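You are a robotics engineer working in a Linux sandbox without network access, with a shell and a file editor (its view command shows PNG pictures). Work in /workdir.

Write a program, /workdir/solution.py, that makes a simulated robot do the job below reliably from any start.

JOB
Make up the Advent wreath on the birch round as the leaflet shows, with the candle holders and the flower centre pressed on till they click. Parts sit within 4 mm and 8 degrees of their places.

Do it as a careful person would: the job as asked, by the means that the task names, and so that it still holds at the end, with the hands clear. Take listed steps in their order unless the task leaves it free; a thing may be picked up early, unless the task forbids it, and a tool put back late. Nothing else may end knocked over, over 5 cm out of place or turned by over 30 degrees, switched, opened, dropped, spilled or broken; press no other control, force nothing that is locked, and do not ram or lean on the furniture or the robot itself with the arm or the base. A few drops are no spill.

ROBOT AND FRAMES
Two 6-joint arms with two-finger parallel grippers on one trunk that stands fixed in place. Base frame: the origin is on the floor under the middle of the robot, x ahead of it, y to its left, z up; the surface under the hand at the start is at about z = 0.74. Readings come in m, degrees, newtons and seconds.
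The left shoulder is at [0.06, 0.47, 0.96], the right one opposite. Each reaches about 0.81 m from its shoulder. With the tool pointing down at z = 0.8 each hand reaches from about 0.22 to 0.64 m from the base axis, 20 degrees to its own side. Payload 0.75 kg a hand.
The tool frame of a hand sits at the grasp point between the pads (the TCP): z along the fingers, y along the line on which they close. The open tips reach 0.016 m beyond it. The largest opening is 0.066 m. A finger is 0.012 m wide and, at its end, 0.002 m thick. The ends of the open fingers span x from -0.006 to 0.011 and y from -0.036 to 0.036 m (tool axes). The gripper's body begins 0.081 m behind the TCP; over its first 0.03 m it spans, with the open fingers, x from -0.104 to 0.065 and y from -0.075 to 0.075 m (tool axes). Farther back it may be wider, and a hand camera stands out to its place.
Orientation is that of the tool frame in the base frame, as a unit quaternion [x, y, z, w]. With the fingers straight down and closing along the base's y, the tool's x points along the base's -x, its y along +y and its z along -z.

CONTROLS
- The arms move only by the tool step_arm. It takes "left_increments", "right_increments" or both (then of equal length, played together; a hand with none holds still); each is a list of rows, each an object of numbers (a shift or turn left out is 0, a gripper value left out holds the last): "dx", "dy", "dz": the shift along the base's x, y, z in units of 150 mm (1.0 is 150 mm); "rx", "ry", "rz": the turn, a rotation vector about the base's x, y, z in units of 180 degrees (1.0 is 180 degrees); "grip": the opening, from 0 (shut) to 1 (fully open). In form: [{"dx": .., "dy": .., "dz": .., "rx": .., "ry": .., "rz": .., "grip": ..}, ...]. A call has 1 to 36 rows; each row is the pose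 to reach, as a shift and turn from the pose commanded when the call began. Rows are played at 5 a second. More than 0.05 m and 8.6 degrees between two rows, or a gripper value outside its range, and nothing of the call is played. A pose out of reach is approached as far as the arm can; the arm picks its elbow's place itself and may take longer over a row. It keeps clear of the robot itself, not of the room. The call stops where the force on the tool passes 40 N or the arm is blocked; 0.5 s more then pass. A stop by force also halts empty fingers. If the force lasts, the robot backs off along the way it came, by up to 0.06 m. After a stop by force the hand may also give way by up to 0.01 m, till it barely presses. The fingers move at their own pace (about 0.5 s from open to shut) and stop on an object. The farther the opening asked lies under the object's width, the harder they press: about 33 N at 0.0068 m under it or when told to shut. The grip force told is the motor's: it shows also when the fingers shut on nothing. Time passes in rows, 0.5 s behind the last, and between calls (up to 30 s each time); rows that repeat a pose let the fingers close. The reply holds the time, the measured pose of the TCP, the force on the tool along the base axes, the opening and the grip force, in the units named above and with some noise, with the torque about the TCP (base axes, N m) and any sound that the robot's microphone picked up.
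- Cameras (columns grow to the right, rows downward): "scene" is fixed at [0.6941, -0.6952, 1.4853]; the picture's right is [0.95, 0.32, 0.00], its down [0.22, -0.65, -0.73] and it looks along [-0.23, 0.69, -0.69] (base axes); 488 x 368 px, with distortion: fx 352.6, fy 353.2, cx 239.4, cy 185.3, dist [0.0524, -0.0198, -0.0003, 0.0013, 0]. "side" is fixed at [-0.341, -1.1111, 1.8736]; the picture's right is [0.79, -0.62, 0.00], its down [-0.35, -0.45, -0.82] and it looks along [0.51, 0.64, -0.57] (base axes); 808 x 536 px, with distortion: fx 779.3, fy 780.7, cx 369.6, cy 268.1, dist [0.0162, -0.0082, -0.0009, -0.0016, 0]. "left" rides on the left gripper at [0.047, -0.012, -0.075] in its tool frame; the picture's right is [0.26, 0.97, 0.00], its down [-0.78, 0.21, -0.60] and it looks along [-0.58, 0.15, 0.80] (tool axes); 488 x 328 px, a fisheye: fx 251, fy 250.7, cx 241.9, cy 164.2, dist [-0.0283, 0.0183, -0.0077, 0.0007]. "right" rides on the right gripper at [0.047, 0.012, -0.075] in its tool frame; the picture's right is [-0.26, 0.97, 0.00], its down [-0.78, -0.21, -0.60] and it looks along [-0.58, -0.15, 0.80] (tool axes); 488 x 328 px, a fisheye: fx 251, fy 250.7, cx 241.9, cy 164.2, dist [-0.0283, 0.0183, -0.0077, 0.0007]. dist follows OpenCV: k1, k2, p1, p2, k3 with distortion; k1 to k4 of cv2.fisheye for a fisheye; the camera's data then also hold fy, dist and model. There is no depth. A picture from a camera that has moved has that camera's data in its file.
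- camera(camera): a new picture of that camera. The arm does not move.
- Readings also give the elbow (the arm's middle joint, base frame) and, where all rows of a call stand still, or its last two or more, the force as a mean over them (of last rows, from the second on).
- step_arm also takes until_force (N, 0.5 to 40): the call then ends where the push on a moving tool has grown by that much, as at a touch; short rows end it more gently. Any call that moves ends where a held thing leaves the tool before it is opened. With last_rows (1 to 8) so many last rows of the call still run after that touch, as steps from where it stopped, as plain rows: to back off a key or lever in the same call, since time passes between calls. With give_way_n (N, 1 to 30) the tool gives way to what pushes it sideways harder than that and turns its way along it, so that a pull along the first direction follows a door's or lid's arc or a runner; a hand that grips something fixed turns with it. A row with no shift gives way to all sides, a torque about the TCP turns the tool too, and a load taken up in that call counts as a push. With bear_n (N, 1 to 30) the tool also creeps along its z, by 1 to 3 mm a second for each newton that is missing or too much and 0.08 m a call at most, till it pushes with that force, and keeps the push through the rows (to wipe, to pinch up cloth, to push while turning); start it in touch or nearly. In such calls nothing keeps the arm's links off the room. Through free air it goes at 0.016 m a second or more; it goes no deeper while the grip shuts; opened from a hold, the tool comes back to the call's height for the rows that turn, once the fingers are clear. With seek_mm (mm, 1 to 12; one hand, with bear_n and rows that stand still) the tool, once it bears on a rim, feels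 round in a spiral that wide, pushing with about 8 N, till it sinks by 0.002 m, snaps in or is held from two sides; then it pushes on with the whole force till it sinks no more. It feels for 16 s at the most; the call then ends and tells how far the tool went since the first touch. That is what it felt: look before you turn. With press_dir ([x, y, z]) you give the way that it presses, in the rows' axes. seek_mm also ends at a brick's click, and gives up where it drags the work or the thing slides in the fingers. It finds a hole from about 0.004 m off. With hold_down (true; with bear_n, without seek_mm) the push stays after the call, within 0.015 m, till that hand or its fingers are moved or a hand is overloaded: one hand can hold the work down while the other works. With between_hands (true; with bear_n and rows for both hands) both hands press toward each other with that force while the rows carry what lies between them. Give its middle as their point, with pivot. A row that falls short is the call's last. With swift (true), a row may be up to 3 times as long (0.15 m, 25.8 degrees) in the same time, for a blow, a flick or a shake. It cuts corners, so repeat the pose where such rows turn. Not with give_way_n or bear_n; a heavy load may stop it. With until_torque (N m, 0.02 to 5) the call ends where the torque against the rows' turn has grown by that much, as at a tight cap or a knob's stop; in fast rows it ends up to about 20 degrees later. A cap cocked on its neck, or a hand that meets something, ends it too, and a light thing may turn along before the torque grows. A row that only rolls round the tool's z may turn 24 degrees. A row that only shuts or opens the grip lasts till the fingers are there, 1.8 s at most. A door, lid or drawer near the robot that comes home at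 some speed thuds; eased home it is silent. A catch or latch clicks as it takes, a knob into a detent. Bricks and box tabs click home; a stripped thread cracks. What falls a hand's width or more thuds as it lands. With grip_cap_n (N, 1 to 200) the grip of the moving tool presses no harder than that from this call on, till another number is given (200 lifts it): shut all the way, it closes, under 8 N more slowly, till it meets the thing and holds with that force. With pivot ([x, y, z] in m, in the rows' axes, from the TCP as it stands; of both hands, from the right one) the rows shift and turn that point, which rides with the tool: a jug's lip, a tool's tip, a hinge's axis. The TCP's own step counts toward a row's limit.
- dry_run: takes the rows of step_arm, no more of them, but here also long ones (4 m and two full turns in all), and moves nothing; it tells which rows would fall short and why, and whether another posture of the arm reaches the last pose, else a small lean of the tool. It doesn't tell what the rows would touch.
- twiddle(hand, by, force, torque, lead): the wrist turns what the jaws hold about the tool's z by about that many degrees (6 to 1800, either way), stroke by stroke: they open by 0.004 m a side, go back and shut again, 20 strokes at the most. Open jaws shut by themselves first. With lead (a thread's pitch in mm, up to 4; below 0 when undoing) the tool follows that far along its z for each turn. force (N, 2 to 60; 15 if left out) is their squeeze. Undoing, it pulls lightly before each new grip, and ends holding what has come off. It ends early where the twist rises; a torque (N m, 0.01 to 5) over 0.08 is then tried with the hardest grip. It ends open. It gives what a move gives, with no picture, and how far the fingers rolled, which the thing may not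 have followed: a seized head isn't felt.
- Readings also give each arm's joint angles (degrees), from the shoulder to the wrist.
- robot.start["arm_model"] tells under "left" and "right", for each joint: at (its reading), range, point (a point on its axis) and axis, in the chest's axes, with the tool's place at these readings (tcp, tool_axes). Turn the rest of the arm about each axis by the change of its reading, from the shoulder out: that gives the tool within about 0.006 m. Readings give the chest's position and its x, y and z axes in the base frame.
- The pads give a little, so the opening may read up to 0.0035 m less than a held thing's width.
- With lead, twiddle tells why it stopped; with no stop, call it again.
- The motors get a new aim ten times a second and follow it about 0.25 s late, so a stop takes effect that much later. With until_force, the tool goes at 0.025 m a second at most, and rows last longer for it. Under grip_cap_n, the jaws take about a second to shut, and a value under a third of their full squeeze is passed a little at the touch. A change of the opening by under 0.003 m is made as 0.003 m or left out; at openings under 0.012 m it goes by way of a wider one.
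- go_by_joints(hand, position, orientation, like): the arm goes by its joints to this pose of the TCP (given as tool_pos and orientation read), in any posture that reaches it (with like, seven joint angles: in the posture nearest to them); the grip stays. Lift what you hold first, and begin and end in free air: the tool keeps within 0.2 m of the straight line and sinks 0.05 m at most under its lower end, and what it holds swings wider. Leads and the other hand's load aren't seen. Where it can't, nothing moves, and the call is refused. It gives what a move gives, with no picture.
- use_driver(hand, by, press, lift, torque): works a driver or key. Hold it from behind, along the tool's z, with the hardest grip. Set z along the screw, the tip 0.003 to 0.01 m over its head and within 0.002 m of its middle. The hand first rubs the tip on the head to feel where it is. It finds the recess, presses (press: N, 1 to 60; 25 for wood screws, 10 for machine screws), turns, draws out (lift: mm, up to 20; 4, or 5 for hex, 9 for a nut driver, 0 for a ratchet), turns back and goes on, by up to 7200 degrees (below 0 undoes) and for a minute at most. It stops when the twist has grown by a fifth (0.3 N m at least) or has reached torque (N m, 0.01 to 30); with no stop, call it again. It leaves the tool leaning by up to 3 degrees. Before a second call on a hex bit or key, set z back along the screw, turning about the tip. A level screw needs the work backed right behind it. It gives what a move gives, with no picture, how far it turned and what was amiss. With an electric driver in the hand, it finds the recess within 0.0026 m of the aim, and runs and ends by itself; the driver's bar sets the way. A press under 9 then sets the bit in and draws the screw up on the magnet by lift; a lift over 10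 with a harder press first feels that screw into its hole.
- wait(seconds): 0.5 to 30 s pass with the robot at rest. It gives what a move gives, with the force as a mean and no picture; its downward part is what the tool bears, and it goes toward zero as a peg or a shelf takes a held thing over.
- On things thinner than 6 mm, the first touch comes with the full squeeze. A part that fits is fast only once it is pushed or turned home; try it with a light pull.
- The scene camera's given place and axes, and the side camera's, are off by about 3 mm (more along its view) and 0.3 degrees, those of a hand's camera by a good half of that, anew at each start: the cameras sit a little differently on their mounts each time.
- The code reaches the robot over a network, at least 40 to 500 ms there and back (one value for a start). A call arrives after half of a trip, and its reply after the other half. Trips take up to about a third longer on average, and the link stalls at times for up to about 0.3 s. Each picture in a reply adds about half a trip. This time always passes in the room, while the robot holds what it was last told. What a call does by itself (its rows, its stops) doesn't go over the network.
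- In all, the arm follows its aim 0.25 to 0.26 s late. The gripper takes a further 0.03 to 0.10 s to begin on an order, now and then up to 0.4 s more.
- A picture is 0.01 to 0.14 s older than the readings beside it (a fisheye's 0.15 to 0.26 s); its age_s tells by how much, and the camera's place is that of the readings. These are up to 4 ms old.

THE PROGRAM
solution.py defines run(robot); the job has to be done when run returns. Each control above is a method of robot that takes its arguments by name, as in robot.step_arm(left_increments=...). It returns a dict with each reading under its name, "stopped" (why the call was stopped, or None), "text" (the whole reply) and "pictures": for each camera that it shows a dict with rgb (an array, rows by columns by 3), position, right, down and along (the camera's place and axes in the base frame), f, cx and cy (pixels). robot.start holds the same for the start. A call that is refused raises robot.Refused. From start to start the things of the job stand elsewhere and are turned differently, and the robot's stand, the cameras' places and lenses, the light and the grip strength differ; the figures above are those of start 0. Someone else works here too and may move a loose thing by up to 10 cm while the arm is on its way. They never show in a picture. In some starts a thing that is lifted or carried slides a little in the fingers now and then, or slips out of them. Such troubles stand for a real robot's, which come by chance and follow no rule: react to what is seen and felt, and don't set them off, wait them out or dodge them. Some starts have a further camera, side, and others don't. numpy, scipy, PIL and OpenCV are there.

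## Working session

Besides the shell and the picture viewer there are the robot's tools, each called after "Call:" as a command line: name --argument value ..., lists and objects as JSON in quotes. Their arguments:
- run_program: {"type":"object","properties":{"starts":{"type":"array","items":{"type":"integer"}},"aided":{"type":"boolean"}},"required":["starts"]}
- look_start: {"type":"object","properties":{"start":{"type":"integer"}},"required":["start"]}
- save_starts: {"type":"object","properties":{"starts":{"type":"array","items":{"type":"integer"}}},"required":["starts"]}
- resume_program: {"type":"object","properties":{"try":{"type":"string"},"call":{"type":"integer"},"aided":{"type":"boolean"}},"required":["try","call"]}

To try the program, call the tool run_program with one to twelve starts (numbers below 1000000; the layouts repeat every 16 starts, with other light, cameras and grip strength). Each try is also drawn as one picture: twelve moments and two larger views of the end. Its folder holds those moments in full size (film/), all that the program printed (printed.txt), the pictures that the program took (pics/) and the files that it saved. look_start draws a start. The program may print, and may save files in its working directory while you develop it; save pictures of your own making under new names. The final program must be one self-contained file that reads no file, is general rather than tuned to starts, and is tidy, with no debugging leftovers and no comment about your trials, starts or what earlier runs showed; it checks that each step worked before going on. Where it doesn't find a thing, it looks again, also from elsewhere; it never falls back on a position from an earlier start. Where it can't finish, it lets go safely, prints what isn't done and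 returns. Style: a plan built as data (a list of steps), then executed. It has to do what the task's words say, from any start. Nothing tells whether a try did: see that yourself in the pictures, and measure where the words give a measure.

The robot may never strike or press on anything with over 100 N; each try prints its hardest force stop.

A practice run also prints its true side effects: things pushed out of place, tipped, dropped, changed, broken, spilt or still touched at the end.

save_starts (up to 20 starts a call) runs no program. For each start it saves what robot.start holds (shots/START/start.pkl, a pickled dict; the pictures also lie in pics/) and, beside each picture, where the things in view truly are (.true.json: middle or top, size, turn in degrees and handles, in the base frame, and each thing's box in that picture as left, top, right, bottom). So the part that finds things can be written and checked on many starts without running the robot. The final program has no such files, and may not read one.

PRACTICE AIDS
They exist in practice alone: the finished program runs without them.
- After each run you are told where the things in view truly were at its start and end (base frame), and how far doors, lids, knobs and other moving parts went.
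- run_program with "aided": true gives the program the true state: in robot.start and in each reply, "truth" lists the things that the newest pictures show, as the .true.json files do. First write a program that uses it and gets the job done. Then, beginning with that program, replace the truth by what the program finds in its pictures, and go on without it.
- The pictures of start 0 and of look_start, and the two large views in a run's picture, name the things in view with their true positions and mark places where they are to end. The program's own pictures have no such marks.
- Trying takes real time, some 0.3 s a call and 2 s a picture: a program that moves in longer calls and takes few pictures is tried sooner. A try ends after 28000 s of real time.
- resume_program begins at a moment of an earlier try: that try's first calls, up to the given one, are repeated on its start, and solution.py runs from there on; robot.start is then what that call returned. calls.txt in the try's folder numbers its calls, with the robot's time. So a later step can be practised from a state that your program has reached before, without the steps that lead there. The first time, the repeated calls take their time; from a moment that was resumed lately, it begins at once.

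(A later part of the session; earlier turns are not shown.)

```bash
cd /workdir; cat src/a5_sight.py src/a6_search.py src/a7_moves.py
```

```text
# ------------------------------------------------------------------- sight

def outline(view, part, spacing=3.0):
    """For each piece: its colour and roughness, points on its share of the silhouette, and their normals in the picture."""
    hulls = []
    for colour, rough, points in part.kind.pieces:
        points = carry(part.frame, points)
        pixels = view.project(points)
        order = cv2.convexHull(np.float32(pixels), returnPoints=False)[:, 0]
        order = np.r_[order, order[0]]
        edges = np.diff(pixels[order], axis=0)
        hulls.append((colour, rough, points[order], pixels[order[:-1]], edges, unit(edges[:, ::-1] * [1, -1])))
    for colour, rough, points, corners, edges, normals in hulls:
        way = np.r_[0, np.cumsum(norm(edges))]
        stops = np.arange(0, way[-1], spacing)
        rim = np.stack([np.interp(stops, way, axis) for axis in points.T], -1)
        pixels, free = view.project(rim), np.ones(len(rim), bool)
        for *_, other, _, outward in hulls:
            if other is not corners:
                free &= (pixels @ outward.T - np.sum(other * outward, 1)).max(1) > 1.5
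        if free.any():
            yield colour, rough, rim[free], normals[np.searchsorted(way, stops[free], "right") - 1]
    if faces(view, part) > 0.2:
        rim = carry(part.frame, lathe(part.kind.bore[None], int(8 + 3 * part.kind.bore[1] / MM)))
        pixels = view.project(rim)
        normals = unit((np.roll(pixels, 1, 0) - np.roll(pixels, -1, 0))[:, ::-1] * [1, -1])
        yield "bore", 0.03 * part.kind.bore[1], rim, normals * np.sign(normals[0] @ (pixels[0] - pixels.mean(0)))


def faces(view, part):
    """How squarely a part's bore is turned to a camera."""
    if part.kind.bore is None:
        return -1
    height = part.kind.bore[0]
    return unit(view.eye - part.foot - height * part.axis) @ part.axis * np.sign(height - part.kind.middle)


def trace(world, view, part, reach):
    """Outline points and normals, how far along these the picture has its edge, and how surely."""
    found, steps = [], np.arange(-2 * reach - 10, 2 * reach + 11) / 2
    for colour, rough, points, normals in outline(view, part):
        lines = view.project(points)[:, None] + steps[:, None] * normals[:, None]
        clear, shades = cv2.erode(sample(view.clear, lines), np.ones((1, 5))), sample(view.smooth, lines)
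        span = 5 if colour == "scales" else 3
        own = cv2.blur(sample(view.colours[colour], lines), (2 * span - 1, 1))
        drop = np.clip(np.roll(own, span, 1) - np.roll(own, -span, 1), 0, 2) / 2
        sharp = norm(np.gradient(shades, axis=1)) / (norm(shades) + 40) / 0.03
        strength = drop if colour == "scales" else np.minimum(2 * drop, 1) * (sharp + 0.3 * drop)
        best = 10 + np.argmax((strength * np.exp(-0.5 * (steps / reach)**2))[:, 10:-10], 1)
        left, peak, right = (strength[np.arange(len(best)), best + k] for k in (-1, 0, 1))
        offset = steps[best] + 0.5 * np.clip((right - left) / (2 * np.maximum(2 * peak - left - right, 1e-6)), -1, 1)
        sure = np.minimum(peak * 2, 1) * clear[np.arange(len(best)), best] * clear[:, len(steps) // 2]
        sure *= world.in_sight(view.eye, points)
        noise = 0.45 + rough * view.focal[0] / norm(part.middle - view.eye)
        found.append(np.c_[points, normals, offset, sure, np.full(len(best), noise)])
    return np.vstack(found)


def doubt(shift, spin, frame=np.eye(4)):
    """The information in a guess that may be off by these shifts and turns along a frame's axes."""
    axes = np.kron(np.eye(2), frame[:3, :3])
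    return axes @ np.diag(np.r_[np.broadcast_to(shift, 3), np.broadcast_to(spin, 3)]**-2.0) @ axes.T


def fit(world, part, views, known, reaches=(10, 6, 4, 3, 2, 2), guess=None):
    """The part moved till its outline lies on the edges in the views."""
    guess = guess or part
    for reach in reaches:
        slopes, rows = [], []
        for view in views:
            found = trace(world, view, part, reach)
            points, normals = found[:, :3], found[:, 3:5]
            push = np.stack([np.sum((view.project(points + d) - view.project(points)) * normals, 1) / 1e-5
                             for d in np.eye(3) * 1e-5], -1)
            slopes.append(np.c_[push, np.cross(points - part.middle, push)])
            rows.append(found[:, 5:])
        slope, (offset, sure, noise) = np.vstack(slopes), np.vstack(rows).T
        change, astray = np.zeros(6), part.change_from(guess)
        for tolerance in (reach / 2, 1.5, 1.5):
            weighted = slope.T * sure / (1 + ((offset - slope @ change) / noise / tolerance)**2) / noise**2 / 3
            change = np.linalg.solve(known + weighted @ slope, weighted @ offset - known @ astray)
        part = part.changed(change)
    return part


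def agreement(world, view, part):
    """The share of a part's visible outline that lies right on edges."""
    found = trace(world, view, part, 3)
    offset, sure, noise = found[:, 5:].T
    shown = sample(view.clear, view.project(found[:, :3])[None])[0] * world.in_sight(view.eye, found[:, :3])
    return np.sum(sure * np.exp(-0.5 * (offset / noise)**2)) / (shown.sum() + 5)


def likeness(world, view, part):
    """How well a part's pieces are filled with their colours, less the spill around; and the share in view."""
    pixels = [view.project(carry(part.frame, points)) for *_, points in part.kind.pieces]
    labels = np.zeros(view.clear.shape, np.uint8)
    for label, piece in enumerate(pixels, 1):
        fill(labels, piece, label)
    inside = np.nonzero(cv2.erode(labels, disc(3)) * view.clear)
    around = (cv2.dilate(labels, disc(11)) > 0) & (cv2.dilate(labels, disc(3)) == 0)
    own = np.choose(labels[inside] - 1, [np.clip(view.colours[colour][inside], -1, 1) for colour, *_ in part.kind.pieces])
    behind = view.eye + view.rays(np.transpose(inside[::-1])) * norm(part.middle - view.eye)
    own = own[(own > 0) | world.in_sight(view.eye, behind)]
    spill = np.sum((np.maximum(view.colours[part.kind.colour], 0) * view.clear)[around]) / (view.clear[around].sum() + 20)
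    area = cv2.contourArea(cv2.convexHull(np.float32(np.vstack(pixels))))
    return own.sum() / (len(own) + 20) - spill, len(own) / max(area, len(own), 1)


# ------------------------------------------------------------------ search

def fibonacci(count):
    height = 1 - (2 * np.arange(count) + 1) / count
    return np.sqrt(1 - height**2)[:, None] * heading(np.arange(count) * np.pi * (3 - 5**0.5)) + height[:, None] * UP


AXES = np.vstack([UP, fibonacci(900)[:730]])
AXIS_FRAMES = np.array([swing(UP, axis) for axis in AXES])
REST_TILTS = {CENTRE: (90,), CANDLE: (90,), HOLDER: (45, 104)}


def colour_spots(world, kind, views):
    """Places where the views agree on a kind's colour, the likeliest first."""
    grid = carry(world.mat, lattice(range(-312, 250, 6), range(-540, 660, 6), range(745, 826, 8)))
    height = world.fixed_distance(grid)
    grid = grid[(height > min(kind.middle, kind.core) - 7 * MM) & (height < kind.middle + 5 * MM)]
    votes, voters = np.zeros((2, len(grid)))
    for view in views:
        pixels, far = view.project(grid), norm(grid - view.eye)
        weight = world.in_sight(view.eye, grid) * np.minimum(0.3 / far, 1)**3
        for size, share in ((0.55, 0.7), (1.0, 0.3)):
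            half = (size * kind.core * view.focal[0] / far + 0.5)[:, None]
            low, high = (np.rint(pixels + 0.5 + side * half).astype(int) for side in (-1, 1))
            area = np.prod(high - low, 1)
            (x0, y0), (x1, y1) = (np.clip(corner, 0, view.clear.shape[::-1]).T for corner in (low, high))
            for tally, image in ((votes, view.colours[kind.colour] * view.clear), (voters, view.clear)):
                sums = cv2.integral(image)
                tally += share * weight * (sums[y1, x1] - sums[y0, x1] - sums[y1, x0] + sums[y0, x0]) / area
    scores = votes / (voters + 0.7)
    while scores.max() > -0.1:
        spot = grid[np.argmax(scores)]
        scores[norm(grid - spot) < max(1.4 * kind.core, 0.018)] = -1
        yield spot


def unrest(world, kind, middle, frames):
    """For each turn of a part about its middle: how many mm it is sunk in, hovering or free to topple."""
    points = middle + (kind.hull - kind.middle * UP) @ frames.transpose(0, 2, 1)
    axes, gaps = frames[:, :, 2], world.distance(points)
    falling = unit(axes * axes[:, 2:] - UP)
    body = kind.hull[:, 2] > kind.middle / 2
    topple = world.distance(points[:, body] + 4 * MM * falling[:, None]).min(1) + 1.5 * MM
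    propped = gaps[:, kind.hull[:, 2] < 1 * MM].min(1) * (axes[:, 2] > np.cos(70 * DEG))
    faults = [-gaps.min(1) - 2.5 * MM, np.maximum(gaps.min(1), propped) - 2.5 * MM, topple * (np.abs(axes[:, 2]) < np.cos(12 * DEG))]
    return np.sum(np.clip(faults, 0, 12 * MM), 0) / MM


def pin_signs(world, view, kind, middle, axes=AXES):
    """For each axis, how much a view speaks for a pick's pin (and cap) lying along it and ending where it should."""
    heights = np.r_[-7, -4.5, np.linspace(1.5, 20 if kind is BAUBLE else 13, 9)] * MM
    points = middle + (heights[:, None] - kind.middle) * axes[:, None]
    rays = unit(points - view.eye)
    passing = np.sum((middle - points) * rays, -1)
    hidden = (passing < 0) & (norm(middle - points - passing[..., None] * rays) < kind.core + 2 * MM)
    flank = unit(np.cross(axes[:, None], rays)) * 5.5 * MM
    pixels = view.project(points)
    left, centre, right = (sample(view.colours["pin"], view.project(points + side * flank)) for side in (-1, 0, 1))
    signs = np.clip((centre - np.maximum(left, right)) * 1.5, -0.3, 1.3) - 0.3
    if kind is BAUBLE:
        signs[:, -3:] = sample(view.colours["brass"], pixels[:, -3:])
    signs = signs * sample(view.clear, pixels) * ~hidden * world.in_sight(view.eye, points)
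    overrun = np.maximum(signs[:, :2].min(1), 0) * (np.abs(np.sum(axes * rays[:, 0], 1)) < 0.8)
    return signs[:, 2:].mean(1) - overrun


def end_sign(world, view, part):
    """How much a view speaks for a pick's pin, or the bore of the flower centre, being at this end."""
    if part.kind in (CONE, BAUBLE):
        return pin_signs(world, view, part.kind, part.middle, part.axis[None])[0]
    if part.kind is not CENTRE:
        return 0
    inner, outer = (sample(view.colours["bore"], view.project(carry(part.frame, lathe(np.array([[0, radius]]), 12)))[None]).mean()
                    for radius in (1.3 * MM, 6.5 * MM))
    shown = sample(view.clear, view.project(part.foot)[None, None])[0, 0]
    return np.clip(inner - outer - 0.7, -1, 1) * np.clip(3 * faces(view, part) - 0.6, 0, 1) * shown


def match(world, part, views):
    """How much like the part the views look where it should be; near views count more."""
    scores, shares = np.array([likeness(world, view, part) for view in views]).T
    scores = 0.7 * scores + [0.8 * agreement(world, view, part) - 0.25 for view in views]
    weights = shares * [world.in_sight(view.eye, part.points + 3 * MM * UP).mean()**2 / norm(view.eye - part.middle)**2 for view in views]
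    return scores @ weights / (weights.sum() + 1.5)


def showing(world, views, point, count):
    """The nearest views that show a point."""
    shown = [view for view in views if sample(view.clear, view.project(point)[None, None]) > 0.5 and world.in_sight(view.eye, point + 6 * MM * UP)]
    return sorted(shown, key=lambda view: norm(view.eye - point))[:count]


def recognise(world, kind, middle, views):
    """The resting pose of a part near a point that explains the views best, how well, and whether its ends are certain."""
    loose, level = doubt(12 * MM, 0.3), doubt(12 * MM, (0.03, 0.03, 0.3))
    views = [unhidden(world, view, middle) for view in views]
    if kind.leaves:
        seeds = [kind.at(middle, UP, spin) for spin in np.arange(4) * np.pi / 2 / kind.leaves]
        parts = [fit(world, seed, views, doubt(20 * MM, (0.1, 0.1, 0.5)), (14, 10, 10, 6, 4, 3, 2, 2)) for seed in seeds]
    elif kind in REST_TILTS:
        axes = [np.sin(tilt * DEG) * heading(k * np.pi / 4) + np.cos(tilt * DEG) * UP for tilt in REST_TILTS[kind] for k in range(8)]
        parts = [fit(world, kind.at(middle, axis), views[:3], loose, (10, 6, 4)) for axis in axes + [-UP]]
        parts = sorted(parts, key=lambda part: -match(world, part, views[:3]))[:3]
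        parts = [fit(world, part, views, loose, (6, 4, 2, 2)) for part in parts] + [fit(world, kind.at(middle), views, level)]
    else:
        parts = [fit(world, kind.at(middle), views, level)]
        middle = fit(world, parts[0], views, loose, (4, 3)).middle
        support = sum(pin_signs(world, view, kind, middle) * min(0.2 / norm(view.eye - middle), 1) for view in views)
        support -= 0.08 * unrest(world, kind, middle, AXIS_FRAMES)
        for _ in range(4):
            axis = AXES[np.argmax(support)]
            support[AXES @ axis > np.cos(28 * DEG)] = -np.inf
            parts.append(fit(world, kind.at(middle, axis), views, doubt(5 * MM, 0.09), (6, 3, 2)))

    def judged(part):
        socketed = world.socketed(part)
        faults = -15 if socketed else unrest(world, kind, part.middle, part.frame[None, :3, :3])[0]
        signs = np.sort([end_sign(world, view, part) for view in views])
        merit = match(world, part, views) - 0.02 * faults + 0.2 * np.clip(signs.sum(), -1, 2) - 0.03 * part.tilt
        plain = socketed or (part.tilt < 20 * DEG if kind is CENTRE else kind not in (CONE, BAUBLE))
        return merit, part, plain or signs[-1] > 0.7 or signs[-2] > 0.25

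    verdicts = sorted(map(judged, parts), key=lambda verdict: -verdict[0])
    merit, part, shown = verdicts[0]
    rival = max([other for other, turned, _ in verdicts if angle_between(turned.axis, part.axis) > 20 * DEG] + [0.35])
    return part, merit, shown and merit > rival + 0.15


def unmixed(world, views, kind):
    """The views without the known parts that have the colour of a kind."""
    return [view.without(*(part.points for part in world.parts if part.kind.colour == kind.colour)) for view in views]


def unhidden(world, view, point):
    """A view without the known parts that stand before a point."""
    return view.without(*(part.points for part in world.parts
                          if not part.kind.leaves and norm(part.middle - view.eye) < norm(point - view.eye) - 0.02))


def take_stock(world, views, kinds):
    """Add the missing parts that the views show to the world's loose ones."""
    for kind in filter(world.missing, kinds):
        rest = unmixed(world, views, kind)
        slots = list(world.calibration.holes()[CANDLE_SLOTS] + (kind.middle - HOLE_DEPTH) * UP) if kind is CANDLE else []
        for spot in islice(chain(slots, colour_spots(world, kind, rest)), 30):
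            near = showing(world, rest, spot, 4)
            dismissed = sum(part.kind is kind and norm(part.middle - spot) < 0.02 for part in world.vanished) > 1
            if len(near) > 1 and not dismissed and not world.taken(spot, 5 * MM):
                part, merit, _ = recognise(world, kind, spot, near)
                if merit > 0.3 and not world.taken(part.middle, 2 * MM):
                    world.loose.append(part)
            if not world.missing(kind):
                break


def in_hand(world, views, held):
    """The pose of a held part in the tool frame, and its likeness; the first view is that hand's own."""
    tool = views[0].tool
    guess = held.moved(tool)
    known = doubt(np.array([2.5, 1.5, 2.5]) * MM, np.array([2, 10, 2]) * DEG, tool)
    slides = [slide * guess.axis for slide in (0, 0.007, -0.007, -0.014)]
    seeds = [np.r_[slide, 0, 0, 0] for slide in slides] + [np.r_[0, 0, 0, tip * tool[:3, 1]] for tip in (-0.8, -0.5, -0.25, 0.25, 0.5, 0.8)]

    def alike(part):
        return np.mean([likeness(world, view, part)[0] for view in views])

    def score(part):
        edges = np.mean([agreement(world, view, part) for view in views])
        pin = np.mean([end_sign(world, view, part) for view in views])
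        return edges + 0.5 * alike(part) + 0.15 * pin - 4 * norm(part.middle - guess.middle) - 0.1 * angle_between(part.axis, guess.axis)

    part = max((fit(world, guess.changed(seed), views, known, (8, 5, 3, 3)) for seed in seeds), key=score)
    part = fit(world, part, views, known, (3, 2, 2), guess)
    return part.moved(inverse(tool)), alike(part)


# ------------------------------------------------------------------ travel

TRAVEL_GAP, PARTS_TOP = 0.018, 0.797


def raised(arm, tool, lift):
    """A tool frame lifted, and drawn in as far as the arm's reach demands."""
    tool = shifted(tool, lift * UP)
    wrist = tool[:3, 3] - WRIST_TO_TCP * tool[:3, 2] - arm.shoulder
    excess = norm(wrist[:2]) - np.sqrt((WRIST_REACH - 2 * MM)**2 - wrist[2]**2)
    return shifted(tool, -max(excess, 0) * heading(bearing(wrist)))


def travel(world, arm, tool, opening=None, alone=True, **options):
    """Go to a tool frame over everything on the table, as low as is safe."""
    other = arm.other
    if alone:
        park(world, other)
    shape = np.vstack([arm.shape, hand_points(opening)]) if opening else arm.shape
    start, neighbour = arm.tool, cKDTree(carry(other.tool, other.shape))

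    def gaps(frame):
        """The room to all that is known, and the height over small parts that may not be."""
        points = carry(frame, shape)
        room = min(world.clearance(points), neighbour.query(points, distance_upper_bound=0.05)[0].min() - 0.012)
        return np.array([room, points[:, 2].min() - PARTS_TOP])

    at_start, at_end = (np.minimum(gaps(end), TRAVEL_GAP) - 2 * MM for end in (start, tool))
    for level in (0, 0.82, 0.85, 0.88, 0.91, 0.95, 1.0):
        up, down = (raised(arm, end, max(level - end[2, 3], 0)) for end in (start, tool))
        rise = between(start, up, 0.02) if level > start[2, 3] else []
        fall = between(down, tool, 0.015) if level > tool[2, 3] else []
        across = sweep(arm.shoulder, arm.joints_for(up), arm.joints_for(down))
        frames, needs = [arm.tool_at(q) for q in across], [at_start] * len(rise) + [at_end] * len(fall)
        for frame in frames:
            ramps = [least + 0.3 * norm((frame - end)[:3, 3]) for least, end in ((at_start, start), (at_end, tool))]
            needs.append(np.minimum(np.min(ramps, axis=0), TRAVEL_GAP))
        if all(np.all(gaps(frame) > need) for frame, need in zip(rise + fall + frames, needs)):
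            break
    else:
        if tool is not arm.home:
            raise Trouble("no free way")
    arm.drive([arm.joints_for(frame) for frame in rise] + across + [arm.joints_for(frame) for frame in fall],
              grip=opening, **options)


def park(world, arm):
    if norm(arm.tool[:3, 3] - arm.home[:3, 3]) > 0.05:
        travel(world, arm, arm.home, alone=False)


def at_ease(arm, tool):
    """How awkward a tool frame is for an arm; None if it is out of reach."""
    q = solve(arm.shoulder, tool)
    if q is None:
        return None
    stretch = norm(tool[:3, 3] - WRIST_TO_TCP * tool[:3, 2] - arm.shoulder)
    return (max(0, stretch - 0.555) / 0.025)**2 + (max(0, 28 * DEG - q[4]) / (9 * DEG))**2 + (q[3] / 2.2)**2 + (q[5] / 3)**2


def looking(arm, target, yaw, lean, distance, below=17 * DEG):
    """The tool frame whose camera has a target this far off, in the clear part of its picture."""
    rotation = attitude(yaw, lean)
    return pose(target - rotation @ (distance * np.array([-np.sin(below), 0, np.cos(below)]) + arm.mount[:3, 3]), rotation)


def face(world, arm, target, aside, dip, distance, beside=None):
    """Turn a camera on a target from as near to the wished side, dip and distance as is free and in reach.

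    Points that the other hand may take up are given as beside; without them it is parked.
    """
    options, shape = [], hand_points(MAX_OPENING)
    neighbour = cKDTree(np.zeros((1, 3)) if beside is None else beside)
    for astray in np.arange(-90, 91, 15) * DEG:
        for steeper in np.array([-12, 0, 12, 25, 40]) * DEG:
            for farther in (0, 0.03, 0.07):
                for below in np.array([12, 24, 36]) * DEG:
                    yaw = bearing(target - arm.shoulder) + aside + astray
                    tool = looking(arm, target, yaw, np.pi / 2 - dip - steeper - below, distance + farther, below)
                    effort = at_ease(arm, tool)
                    if effort is not None:
                        options.append((0.15 * effort + (astray / 0.6)**2 + (steeper / 0.25)**2 + farther / 0.04 + 2 * abs(below - 0.4), tool))
    for _, tool in sorted(options, key=lambda option: option[0]):
        eye = carry(tool, arm.mount[:3, 3])
        sight, hand = target + unit(eye - target) * np.arange(0.03 if beside is not None else 0.045, distance, 0.01)[:, None], carry(tool, shape)
        if world.clearance(sight) > 6 * MM and world.clearance(hand) > 0.02 and neighbour.query(hand)[0].min() > 0.035:
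            travel(world, arm, tool, opening=MAX_OPENING, alone=beside is None, rest=1)
            return True
    return False


def look_at(world, arm, target, aside, dip, distance):
    return arm.look() if face(world, arm, target, aside, dip, distance) else None
```

```bash
cd /workdir; cat src/a8_grips.py; cat src/z_plan.py
```

```text
# ---------------------------------------------------------------- planning

STEM_TOP, HOLDER_FOOT = 0.806, ROUND_TOP - 0.014
# The width in the fingers, and the height of either the pads' middle or the fingertips' lower corner.
GRIPS = {GREEN: (16, 5.2, "corner"), RED: (16, 5.2, "corner"), CENTRE: (17.4, 3.5, "corner"), HOLDER: (27.6, 20.5, "corner"),
         CONE: (35, 31, "pad"), BAUBLE: (33.4, 37.8, "pad"), CANDLE: (20.6, 70, "pad")}
PRESSING_LEANS, PLACING_LEANS, ALL_LEANS = (np.arange(*span) * DEG for span in ((0, 46, 5), (0, 71, 5), (-130, 131, 10)))
# The tilts at which a part rests on level ground and can be taken again.
HANDY_TILTS = {GREEN: (0,), RED: (0,), CENTRE: (0, 90), HOLDER: (49, 104), CONE: (76,), BAUBLE: (67,), CANDLE: (90,)}
TURNS = np.arange(0, 360, 10) * DEG


@dataclass(frozen=True)
class Place:
    """Where a part belongs, in the frame of the round. It starts to go in at the height of the mouth."""
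    kind: Kind
    hole: int | None
    foot: float
    mouth: float
    spin: float = 0.0
    clicks: bool = False

    @property
    def part(self):
        spot = np.zeros(2) if self.hole is None else holes_of(0, 0, 0)[self.hole, :2]
        return Part(self.kind, pose(np.r_[spot, self.foot], rot_z(self.spin)))


def width_of(kind):
    return GRIPS[kind][0] * MM


def gripped(kind, lean):
    """A part in the tool frame, its foot turned by lean from the fingers' way toward the camera."""
    _, height, by = GRIPS[kind]
    axis = -np.array([np.sin(lean), 0, np.cos(lean)])
    anchor = np.array([1.5, 0, 9 if kind is CANDLE else 6])
    if by == "corner":
        depth = 6 * np.sin(lean)**2
        anchor, height = np.array([1.5 + 5 * np.clip(3 * lean, -1, 1), 0, 16 - depth]), height + depth * np.cos(lean)
    return Part(kind, pose((anchor - height * axis) * MM, rot_y(np.pi + lean)))


def way_back(tool):
    """The direction in which open fingers come and go: up and back, in their own plane."""
    return unit(UP - tool[2, 1] * tool[:3, 1] - tool[:3, 2])


def crowding(world, tool, opening):
    """A cost for the hand's nearness to things, there and on its way back; None if it would touch."""
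    shape = hand_points(opening)
    needs = np.where(shape[:, 2] > 0, 1.5, np.where(shape[:, 2] > -70 * MM, 3.5, 7)) * MM
    cost = 0
    for back in (0, 0.015, 0.04):
        spare = world.distance(carry(shifted(tool, back * way_back(tool)), shape)) - needs
        if spare.min() < 0:
            return None
        cost += sum(np.exp(-spare[needs == need].min() / (5 * MM)) for need in set(needs))
    return cost


def handling(world, arm, tool, kind, lift=0.045):
    """The cost of taking or leaving a part with this tool frame, and the opening to use; None if it can't be done.

    Frames near those that were tried before cost more.
    """
    if tool[2, 2] > -0.25 or abs(tool[2, 1]) > 0.65:
        return None
    efforts = [at_ease(arm, shifted(tool, shift)) for shift in (0 * UP, lift * UP, 0.04 * way_back(tool))]
    if None in efforts:
        return None
    stale = sum(3 * np.exp(-(norm((tool - old)[:3, 3]) / 0.02)**2 - np.sum((tool - old)[:3, :3]**2) / 0.3) for old in world.tried)
    for extra, penalty in ((0.016, 0), (0.009, 1.5)):
        cost = crowding(world, tool, width_of(kind) + extra)
        if cost is not None:
            return cost + penalty + stale + np.mean(efforts) + 8 * tool[2, 1]**2, width_of(kind) + extra
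    return None


@dataclass
class Grasp:
    cost: float
    opening: float
    arm: Arm
    tool: np.ndarray
    lean: float = 0.0


def sunk(world, part):
    """How deep a loose part seems to lie in the ground; the hand errs by as much there."""
    return (0 if world.socketed(part) else np.clip(-world.fixed_distance(part.points).min(), 0, 5 * MM)) * UP


def grasps(world, arm, part, leans):
    """All ways for an arm to take a part with the closing line square to its axis."""
    found, error = [], sunk(world, part)
    for lean in (lean for lean in leans if GRIPS[part.kind][2] == "pad" or abs(lean) < 91 * DEG):
        from_part = inverse(gripped(part.kind, lean).frame)
        for roll in TURNS:
            tool = part.frame @ pose(np.zeros(3), rot_z(roll)) @ from_part
            if result := handling(world, arm, shifted(tool, error), part.kind):
                found.append(Grasp(*result, arm, tool, lean))
    return found


def rough_grasps(world, arm, part):
    """Ways to take a part near its middle with the closing line level, whichever way it points."""
    found, error = [], sunk(world, part)
    for yaw, lean in product(TURNS, np.arange(-50, 51, 10) * DEG):
        for aside, depth in ((0, 6), (0, 10), (0, 14), (-7, 8), (7, 8), (0, 18), (-11, 8), (11, 8)):
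            tool = pose(part.middle, attitude(yaw, lean)) @ pose(np.array([aside - 1.5, 0, -depth]) * MM)
            if result := handling(world, arm, shifted(tool, error), part.kind):
                awkward = 6 * abs(tool[:3, 1] @ part.axis) + 0.3 * (depth + abs(aside))
                found.append(Grasp(result[0] + awkward, result[1], arm, tool, angle_between(tool[:3, 2], -part.axis)))
                break
    return found


def placings(world, arm, place, held):
    """All ways to put a held part in its place: cost, tool frame and opening, the best first."""
    kind, target, found = place.kind, place.part.moved(world.wreath), []
    mouth = np.r_[target.foot[:2], place.mouth + 3 * MM]
    square = bearing(target.foot - arm.shoulder) + np.pi / 2 - bearing((target.frame @ inverse(held.frame))[:3, 1])
    for spin in np.arange(kind.leaves) * 2 * np.pi / kind.leaves if kind.leaves else square + TURNS:
        tool = target.frame @ pose(np.zeros(3), rot_z(spin)) @ inverse(held.frame)
        if result := handling(world, arm, tool, kind, place.mouth - place.foot + 0.015):
            eye = carry(tool, arm.mount[:3, 3]) + (place.mouth - place.foot + 8 * MM) * UP
            blind = place.hole is not None and world.clearance(mouth + np.linspace(0.25, 0.9, 9)[:, None] * (eye - mouth)) < 3 * MM
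            askew = np.sin(spin - square)**2
            found.append((result[0] + 2 * blind * (not place.clicks) + (6 if place.clicks else 0.7) * askew, tool, result[1]))
    return sorted(found, key=lambda option: option[0])


def direct_moves(world, part, places):
    """For each place that one grasp can take a part to: the cost and that grasp."""
    moves, ends = {}, {}
    for arm in world.arms:
        for grasp in sorted(grasps(world, arm, part, PRESSING_LEANS if places[0].clicks else PLACING_LEANS), key=lambda grasp: grasp.cost):
            cost = grasp.cost + ((grasp.lean - (10 if places[0].clicks else 35) * DEG) / (20 * DEG))**2
            for place in places:
                key = arm, place, grasp.lean, part.kind.leaves and id(grasp)
                if place not in moves or cost < moves[place][0]:
                    if key not in ends:
                        ends[key] = placings(world.without(part), arm, place, part.moved(inverse(grasp.tool)))
                    if ends[key] and (place not in moves or cost + ends[key][0][0] < moves[place][0]):
                        moves[place] = cost + ends[key][0][0], grasp
    return moves


def free_spots(world, arm, radius):
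    """Level patches of the mat or the table with room around them, the handiest for an arm first."""
    spots = carry(world.mat, lattice(range(-260, 150, 15), range(-420, 440, 20), (MAT_TOP / MM, TABLE_TOP / MM)))
    ring = lathe(np.array([[0, 0], [0, radius / 2], [0, radius]]), 12)
    level = np.abs(world.fixed_distance(spots[:, None] + ring + 4 * MM * UP) - 4 * MM).max(1) < 1 * MM
    spots = spots[level & (norm(spots[:, :2] - world.calibration.spot[:2]) > ROUND.radius + radius)]
    room = np.minimum(world.distance(spots + 0.06 * UP), np.min([part.distance(spots + 0.02 * UP) for part in world.parts + [world.round]], axis=0))
    costs = (np.abs(norm(spots - arm.shoulder) - 0.5) / 0.12)**2 + np.exp((radius + 0.02 - room) / 0.015)
    return spots[np.argsort(costs)]


def layings(world, arm, held):
    """Ways to lay a held part down so that it is easy to take again: cost, tool frame and opening, the best first."""
    kind, found, attitudes = held.kind, [], []
    for lean in np.arange(-55, 56, 5) * DEG:
        tilt = held.moved(pose(np.zeros(3), attitude(0, lean))).tilt
        attitudes.append(min((3 * rest + abs(tilt - rest) / (6 * DEG), lean, rest) for rest in np.array(HANDY_TILTS[kind]) * DEG))
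    spots = free_spots(world, arm, max(kind.radius, kind.height / 2) + 0.008)[:60:5]
    for unhandy, lean, rest in sorted(attitudes):
        for (rank, spot), yaw in product(enumerate(spots), TURNS[::3]):
            if found and unhandy + 0.2 * rank + 2 > found[0][0]:
                break
            part = held.moved(pose(np.zeros(3), attitude(yaw, lean)))
            tool = pose(spot - np.r_[part.middle[:2], part.points[:, 2].min() - 1.5 * MM], attitude(yaw, lean))
            if result := handling(world, arm, tool, kind):
                lying = kind.at(spot, np.sin(rest) * heading(bearing(part.axis)) + np.cos(rest) * UP)
                lying = lying.moved(pose((spot[2] - lying.points[:, 2].min()) * UP))
                again = min([grasp.cost for grasp in grasps(world, arm, lying, [0.42 * rest or 35 * DEG])] + [12])
                found = sorted(found + [(unhandy + 0.2 * rank + result[0] + again, tool, result[1])], key=lambda option: option[0])
    return found


# ------------------------------------------------------------------- steps

SCAN = [(0.5, 0.0), (0.5, 0.2), (0.5, -0.2), (0.35, 0.0), (0.62, 0.0)]
# Lean of the hand, its turn aside, the distance, and how low in the picture the round lies.
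CALIBRATION_LOOKS = {"left": [(35, 0, 0.3, 17), (35, -60, 0.3, 17), (5, -30, 0.3, 32), (20, 0, 0.25, 17), (5, 30, 0.3, 32),
                              (20, 60, 0.26, 17), (35, 60, 0.3, 17)],
                     "right": [(35, 0, 0.3, 17), (35, -30, 0.3, 17), (20, -30, 0.3, 17), (20, -30, 0.3, 32), (20, 30, 0.3, 32),
                               (35, 30, 0.3, 17)]}
WORKING_PULL, WORKING_SIDE = 0.08, 0.07


def sight_round(arm, middle, lean, aside, distance, below):
    """The round's place and a sighting of its holes from one pose; None if it isn't seen."""
    tool = raised(arm, looking(arm, middle, bearing(middle - arm.shoulder) + aside * DEG, lean * DEG, distance, below * DEG), 0)
    if solve(arm.shoulder, tool) is None:
        return None
    arm.glide(arm.joints_for(tool), rest=1)
    view = arm.look()
    found = find_round(view)
    return found and (found[0], (view, *found[1:]))


def glimpse_round(world):
    """The rough middle of the round."""
    for x, y in SCAN:
        for arm in world.arms:
            found = sight_round(arm, np.array([x, y, ROUND_TOP]), 30, 0, 0.34, 17)
            arm.glide(arm.joints_for(arm.home))
            if found:
                return np.r_[found[0][:2], ROUND_TOP]
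    raise Trouble("the round is nowhere to be seen")


def calibrate(world):
    """Learn the errors of both arms, and the place of the round and of the mat, from the holes."""
    calibration, found = world.calibration, []
    for arm in world.arms:
        arm.jump(arm.joints_for(arm.home))
    middle = glimpse_round(world)
    debug('glimpse', middle / MM)
    for arm in world.arms:
        own = []
        for shift in (0, 0.04, -0.04):
            if len(own) < 4:
                own += filter(None, (sight_round(arm, middle + [0, shift, 0], *look) for look in CALIBRATION_LOOKS[arm.side]))
        arm.glide(arm.joints_for(arm.home))
        if len(own) < 3:
            raise Trouble(f"the {arm.side} camera doesn't find the round")
        found += own
    spots, sightings = zip(*found)
    calibration.spot[:] = np.median(spots, axis=0)
    if not calibration.learn(sightings):
        raise Trouble("the views of the round don't agree")
    calibration.mat[:] = calibration.spot
    for arm in world.arms:
        ring = carry(world.mat, lathe(np.array([[MAT_TOP, 0.15]]), 36))[None]
        shades = np.vstack([sample(view.smooth, view.place().project(ring))[0] for view, _, _ in sightings if view.arm is arm])
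        arm.white = np.log(np.median(shades[(shades[:, 1] > 70) & (shades[:, 2] > 0.82 * shades[:, 1])], axis=0) + 6)
    debug('calibrated', [len(s[2]) for s in sightings], calibration.miss, calibration.spot / [MM, MM, DEG])


def survey(world):
    """Look over the table and note the parts."""
    views = list(tour(world, world.mat, SURVEY))
    world.calibration.learn([world.calibration.sighting(view, range(12, 24), 3 * MM) for view in views])
    take_stock(world, [view.place() for view in views], STOCK)
    debug('stock', *world.loose)
    search(world, STOCK, views)


def draw_near(world):
    """Slide the round by its stem to where both hands reach all of it."""
    arm, calibration, grip = world.arms[0], world.calibration, 0.026 * UP
    goal = carry(world.mat, [-WORKING_PULL, np.clip(WORKING_SIDE - calibration.mat[1], -0.028, 0.028), ROUND_TOP]) + grip
    for _ in range(3):
        middle = calibration.middle
        tool = pose(middle + grip, attitude(bearing(middle - arm.shoulder), 35 * DEG)) @ pose(-0.008 * UP)
        follow_round(world, [approach(world, Grasp(0, 0.024, arm, tool))], 0.01)
        stem = carry(inverse(close_in(arm, shifted(tool, calibration.middle - middle))), calibration.middle + grip) * [1, 0, 1]
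        if arm.width > 3 * MM:
            for _ in range(12):
                left = -arm.offset(stem, goal)
                if norm(left[:2]) < 4 * MM:
                    break
                arm.shift(left * min(1, 0.03 / norm(left)), rows=5, rest=1)
            arm.relax()
            calibration.spot[:2] = carry(arm.tool, stem)[:2]
        let_go(arm, 0.03)
        if locate_round(world) and norm(calibration.middle + grip - goal) < 0.012:
            return
    raise Trouble("the round doesn't come along")


def fill_next(world, places):
    """Bring a part to the first of these places that one can be brought to, or else turn one more handily."""
    kind = places[0].kind
    if not any(part.kind is kind for part in world.loose) or any(part.kind is kind for part in world.vanished[-1:]):
        search(world, [kind])
    parts = [part for part in world.loose if part.kind is kind]
    if not parts:
        raise Trouble(f"no {kind.name} is to be found")
    astray = [part for part in parts if norm(part.middle - world.calibration.middle) < ROUND.radius]
    moves = {part: direct_moves(world, part, places) for part in astray or parts}
    options = [(rank, moves[part][place][0], part) for part in moves for rank, place in enumerate(places) if place in moves[part]]
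    part = inspect(world, min(options, key=lambda option: option[:2])[2] if options else next(iter(moves)))
    moves = direct_moves(world, part, places)
    place = next((place for place in places if place in moves), None)
    if place is None:
        return turn_about(world, part)
    cost, grasp = moves[place]
    debug('MOVE', kind.name, place.hole, grasp.arm.side, grasp.lean / DEG, cost, place=place)
    pick_up(world, part, grasp)
    return set_in(world, grasp.arm, place)


def mount(world, *places):
    """Fill these places with parts of their kind."""
    last = None
    for _ in range(3 * len(places) + 6):
        try:
            if last and not locate_round(world):
                debug('TROUBLE', 'round not located')
            last = None
            fill_next(world, [place for place in places if place not in world.filled])
        except Trouble as trouble:
            debug('TROUBLE', trouble)
            last = trouble
            recover(world)
        if all(place in world.filled for place in places):
            return
    raise last or Trouble(f"no grip takes a {places[0].kind.name} to its place")


def push_back(world):
    """Push the round by its rim to where it stood."""
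    arm, calibration = world.arms[0], world.calibration
    way = (calibration.mat - calibration.spot) * [1, 1, 0]
    rim = calibration.middle - unit(way) * (ROUND.radius + 0.012) - 0.014 * UP
    tool = pose(rim, attitude(bearing(way), 30 * DEG)) @ pose(-0.016 * UP)
    travel(world, arm, shifted(tool, 0.04 * way_back(tool)), opening=0.05)
    arm.line(tool, pace=0.008)
    arm.line(shifted(tool, way + 0.012 * unit(way)), pace=0.005, rest=1)
    arm.line(shifted(arm.tool, -0.02 * unit(way)), pace=0.008)
    calibration.spot[:2] = calibration.mat[:2]


PLAN = [("calibrate the arms", calibrate),
        ("find the parts", survey),
        ("draw the round within reach", draw_near),
        ("green whorl on the stem", mount, Place(GREEN, None, ROUND_TOP, STEM_TOP)),
        ("red whorl on the stem", mount, Place(RED, None, ROUND_TOP + 0.012, STEM_TOP, spin=-90 * DEG)),
        ("flower centre pressed on", mount, Place(CENTRE, None, ROUND_TOP + 0.024, STEM_TOP, clicks=True)),
        ("candle holders pressed in", mount, *(Place(HOLDER, hole, HOLDER_FOOT, ROUND_TOP, clicks=True) for hole in (9, 0, 6, 3))),
        ("pine cones in", mount, *(Place(CONE, hole, ROUND_TOP - HOLE_DEPTH, ROUND_TOP) for hole in (10, 7, 1, 4))),
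        ("baubles in", mount, *(Place(BAUBLE, hole, ROUND_TOP - HOLE_DEPTH, ROUND_TOP) for hole in (8, 11, 2, 5))),
        ("candles in", mount, *(Place(CANDLE, hole, HOLDER_FOOT + 0.018, HOLDER_FOOT + 0.037) for hole in (0, 9, 3, 6))),
        ("push the round back", push_back)]


def run(robot):
    world = World([Arm(robot, "left"), Arm(robot, "right")])
    for done, (name, action, *details) in enumerate(PLAN):
        try:
            action(world, *details)
        except Trouble as trouble:
            print(f"Stopped: {trouble}. Not done: " + "; ".join(step[0] for step in PLAN[done:]))
            recover(world)
            break
    for arm in world.arms:
        with suppress(Trouble):
            park(world, arm)
```

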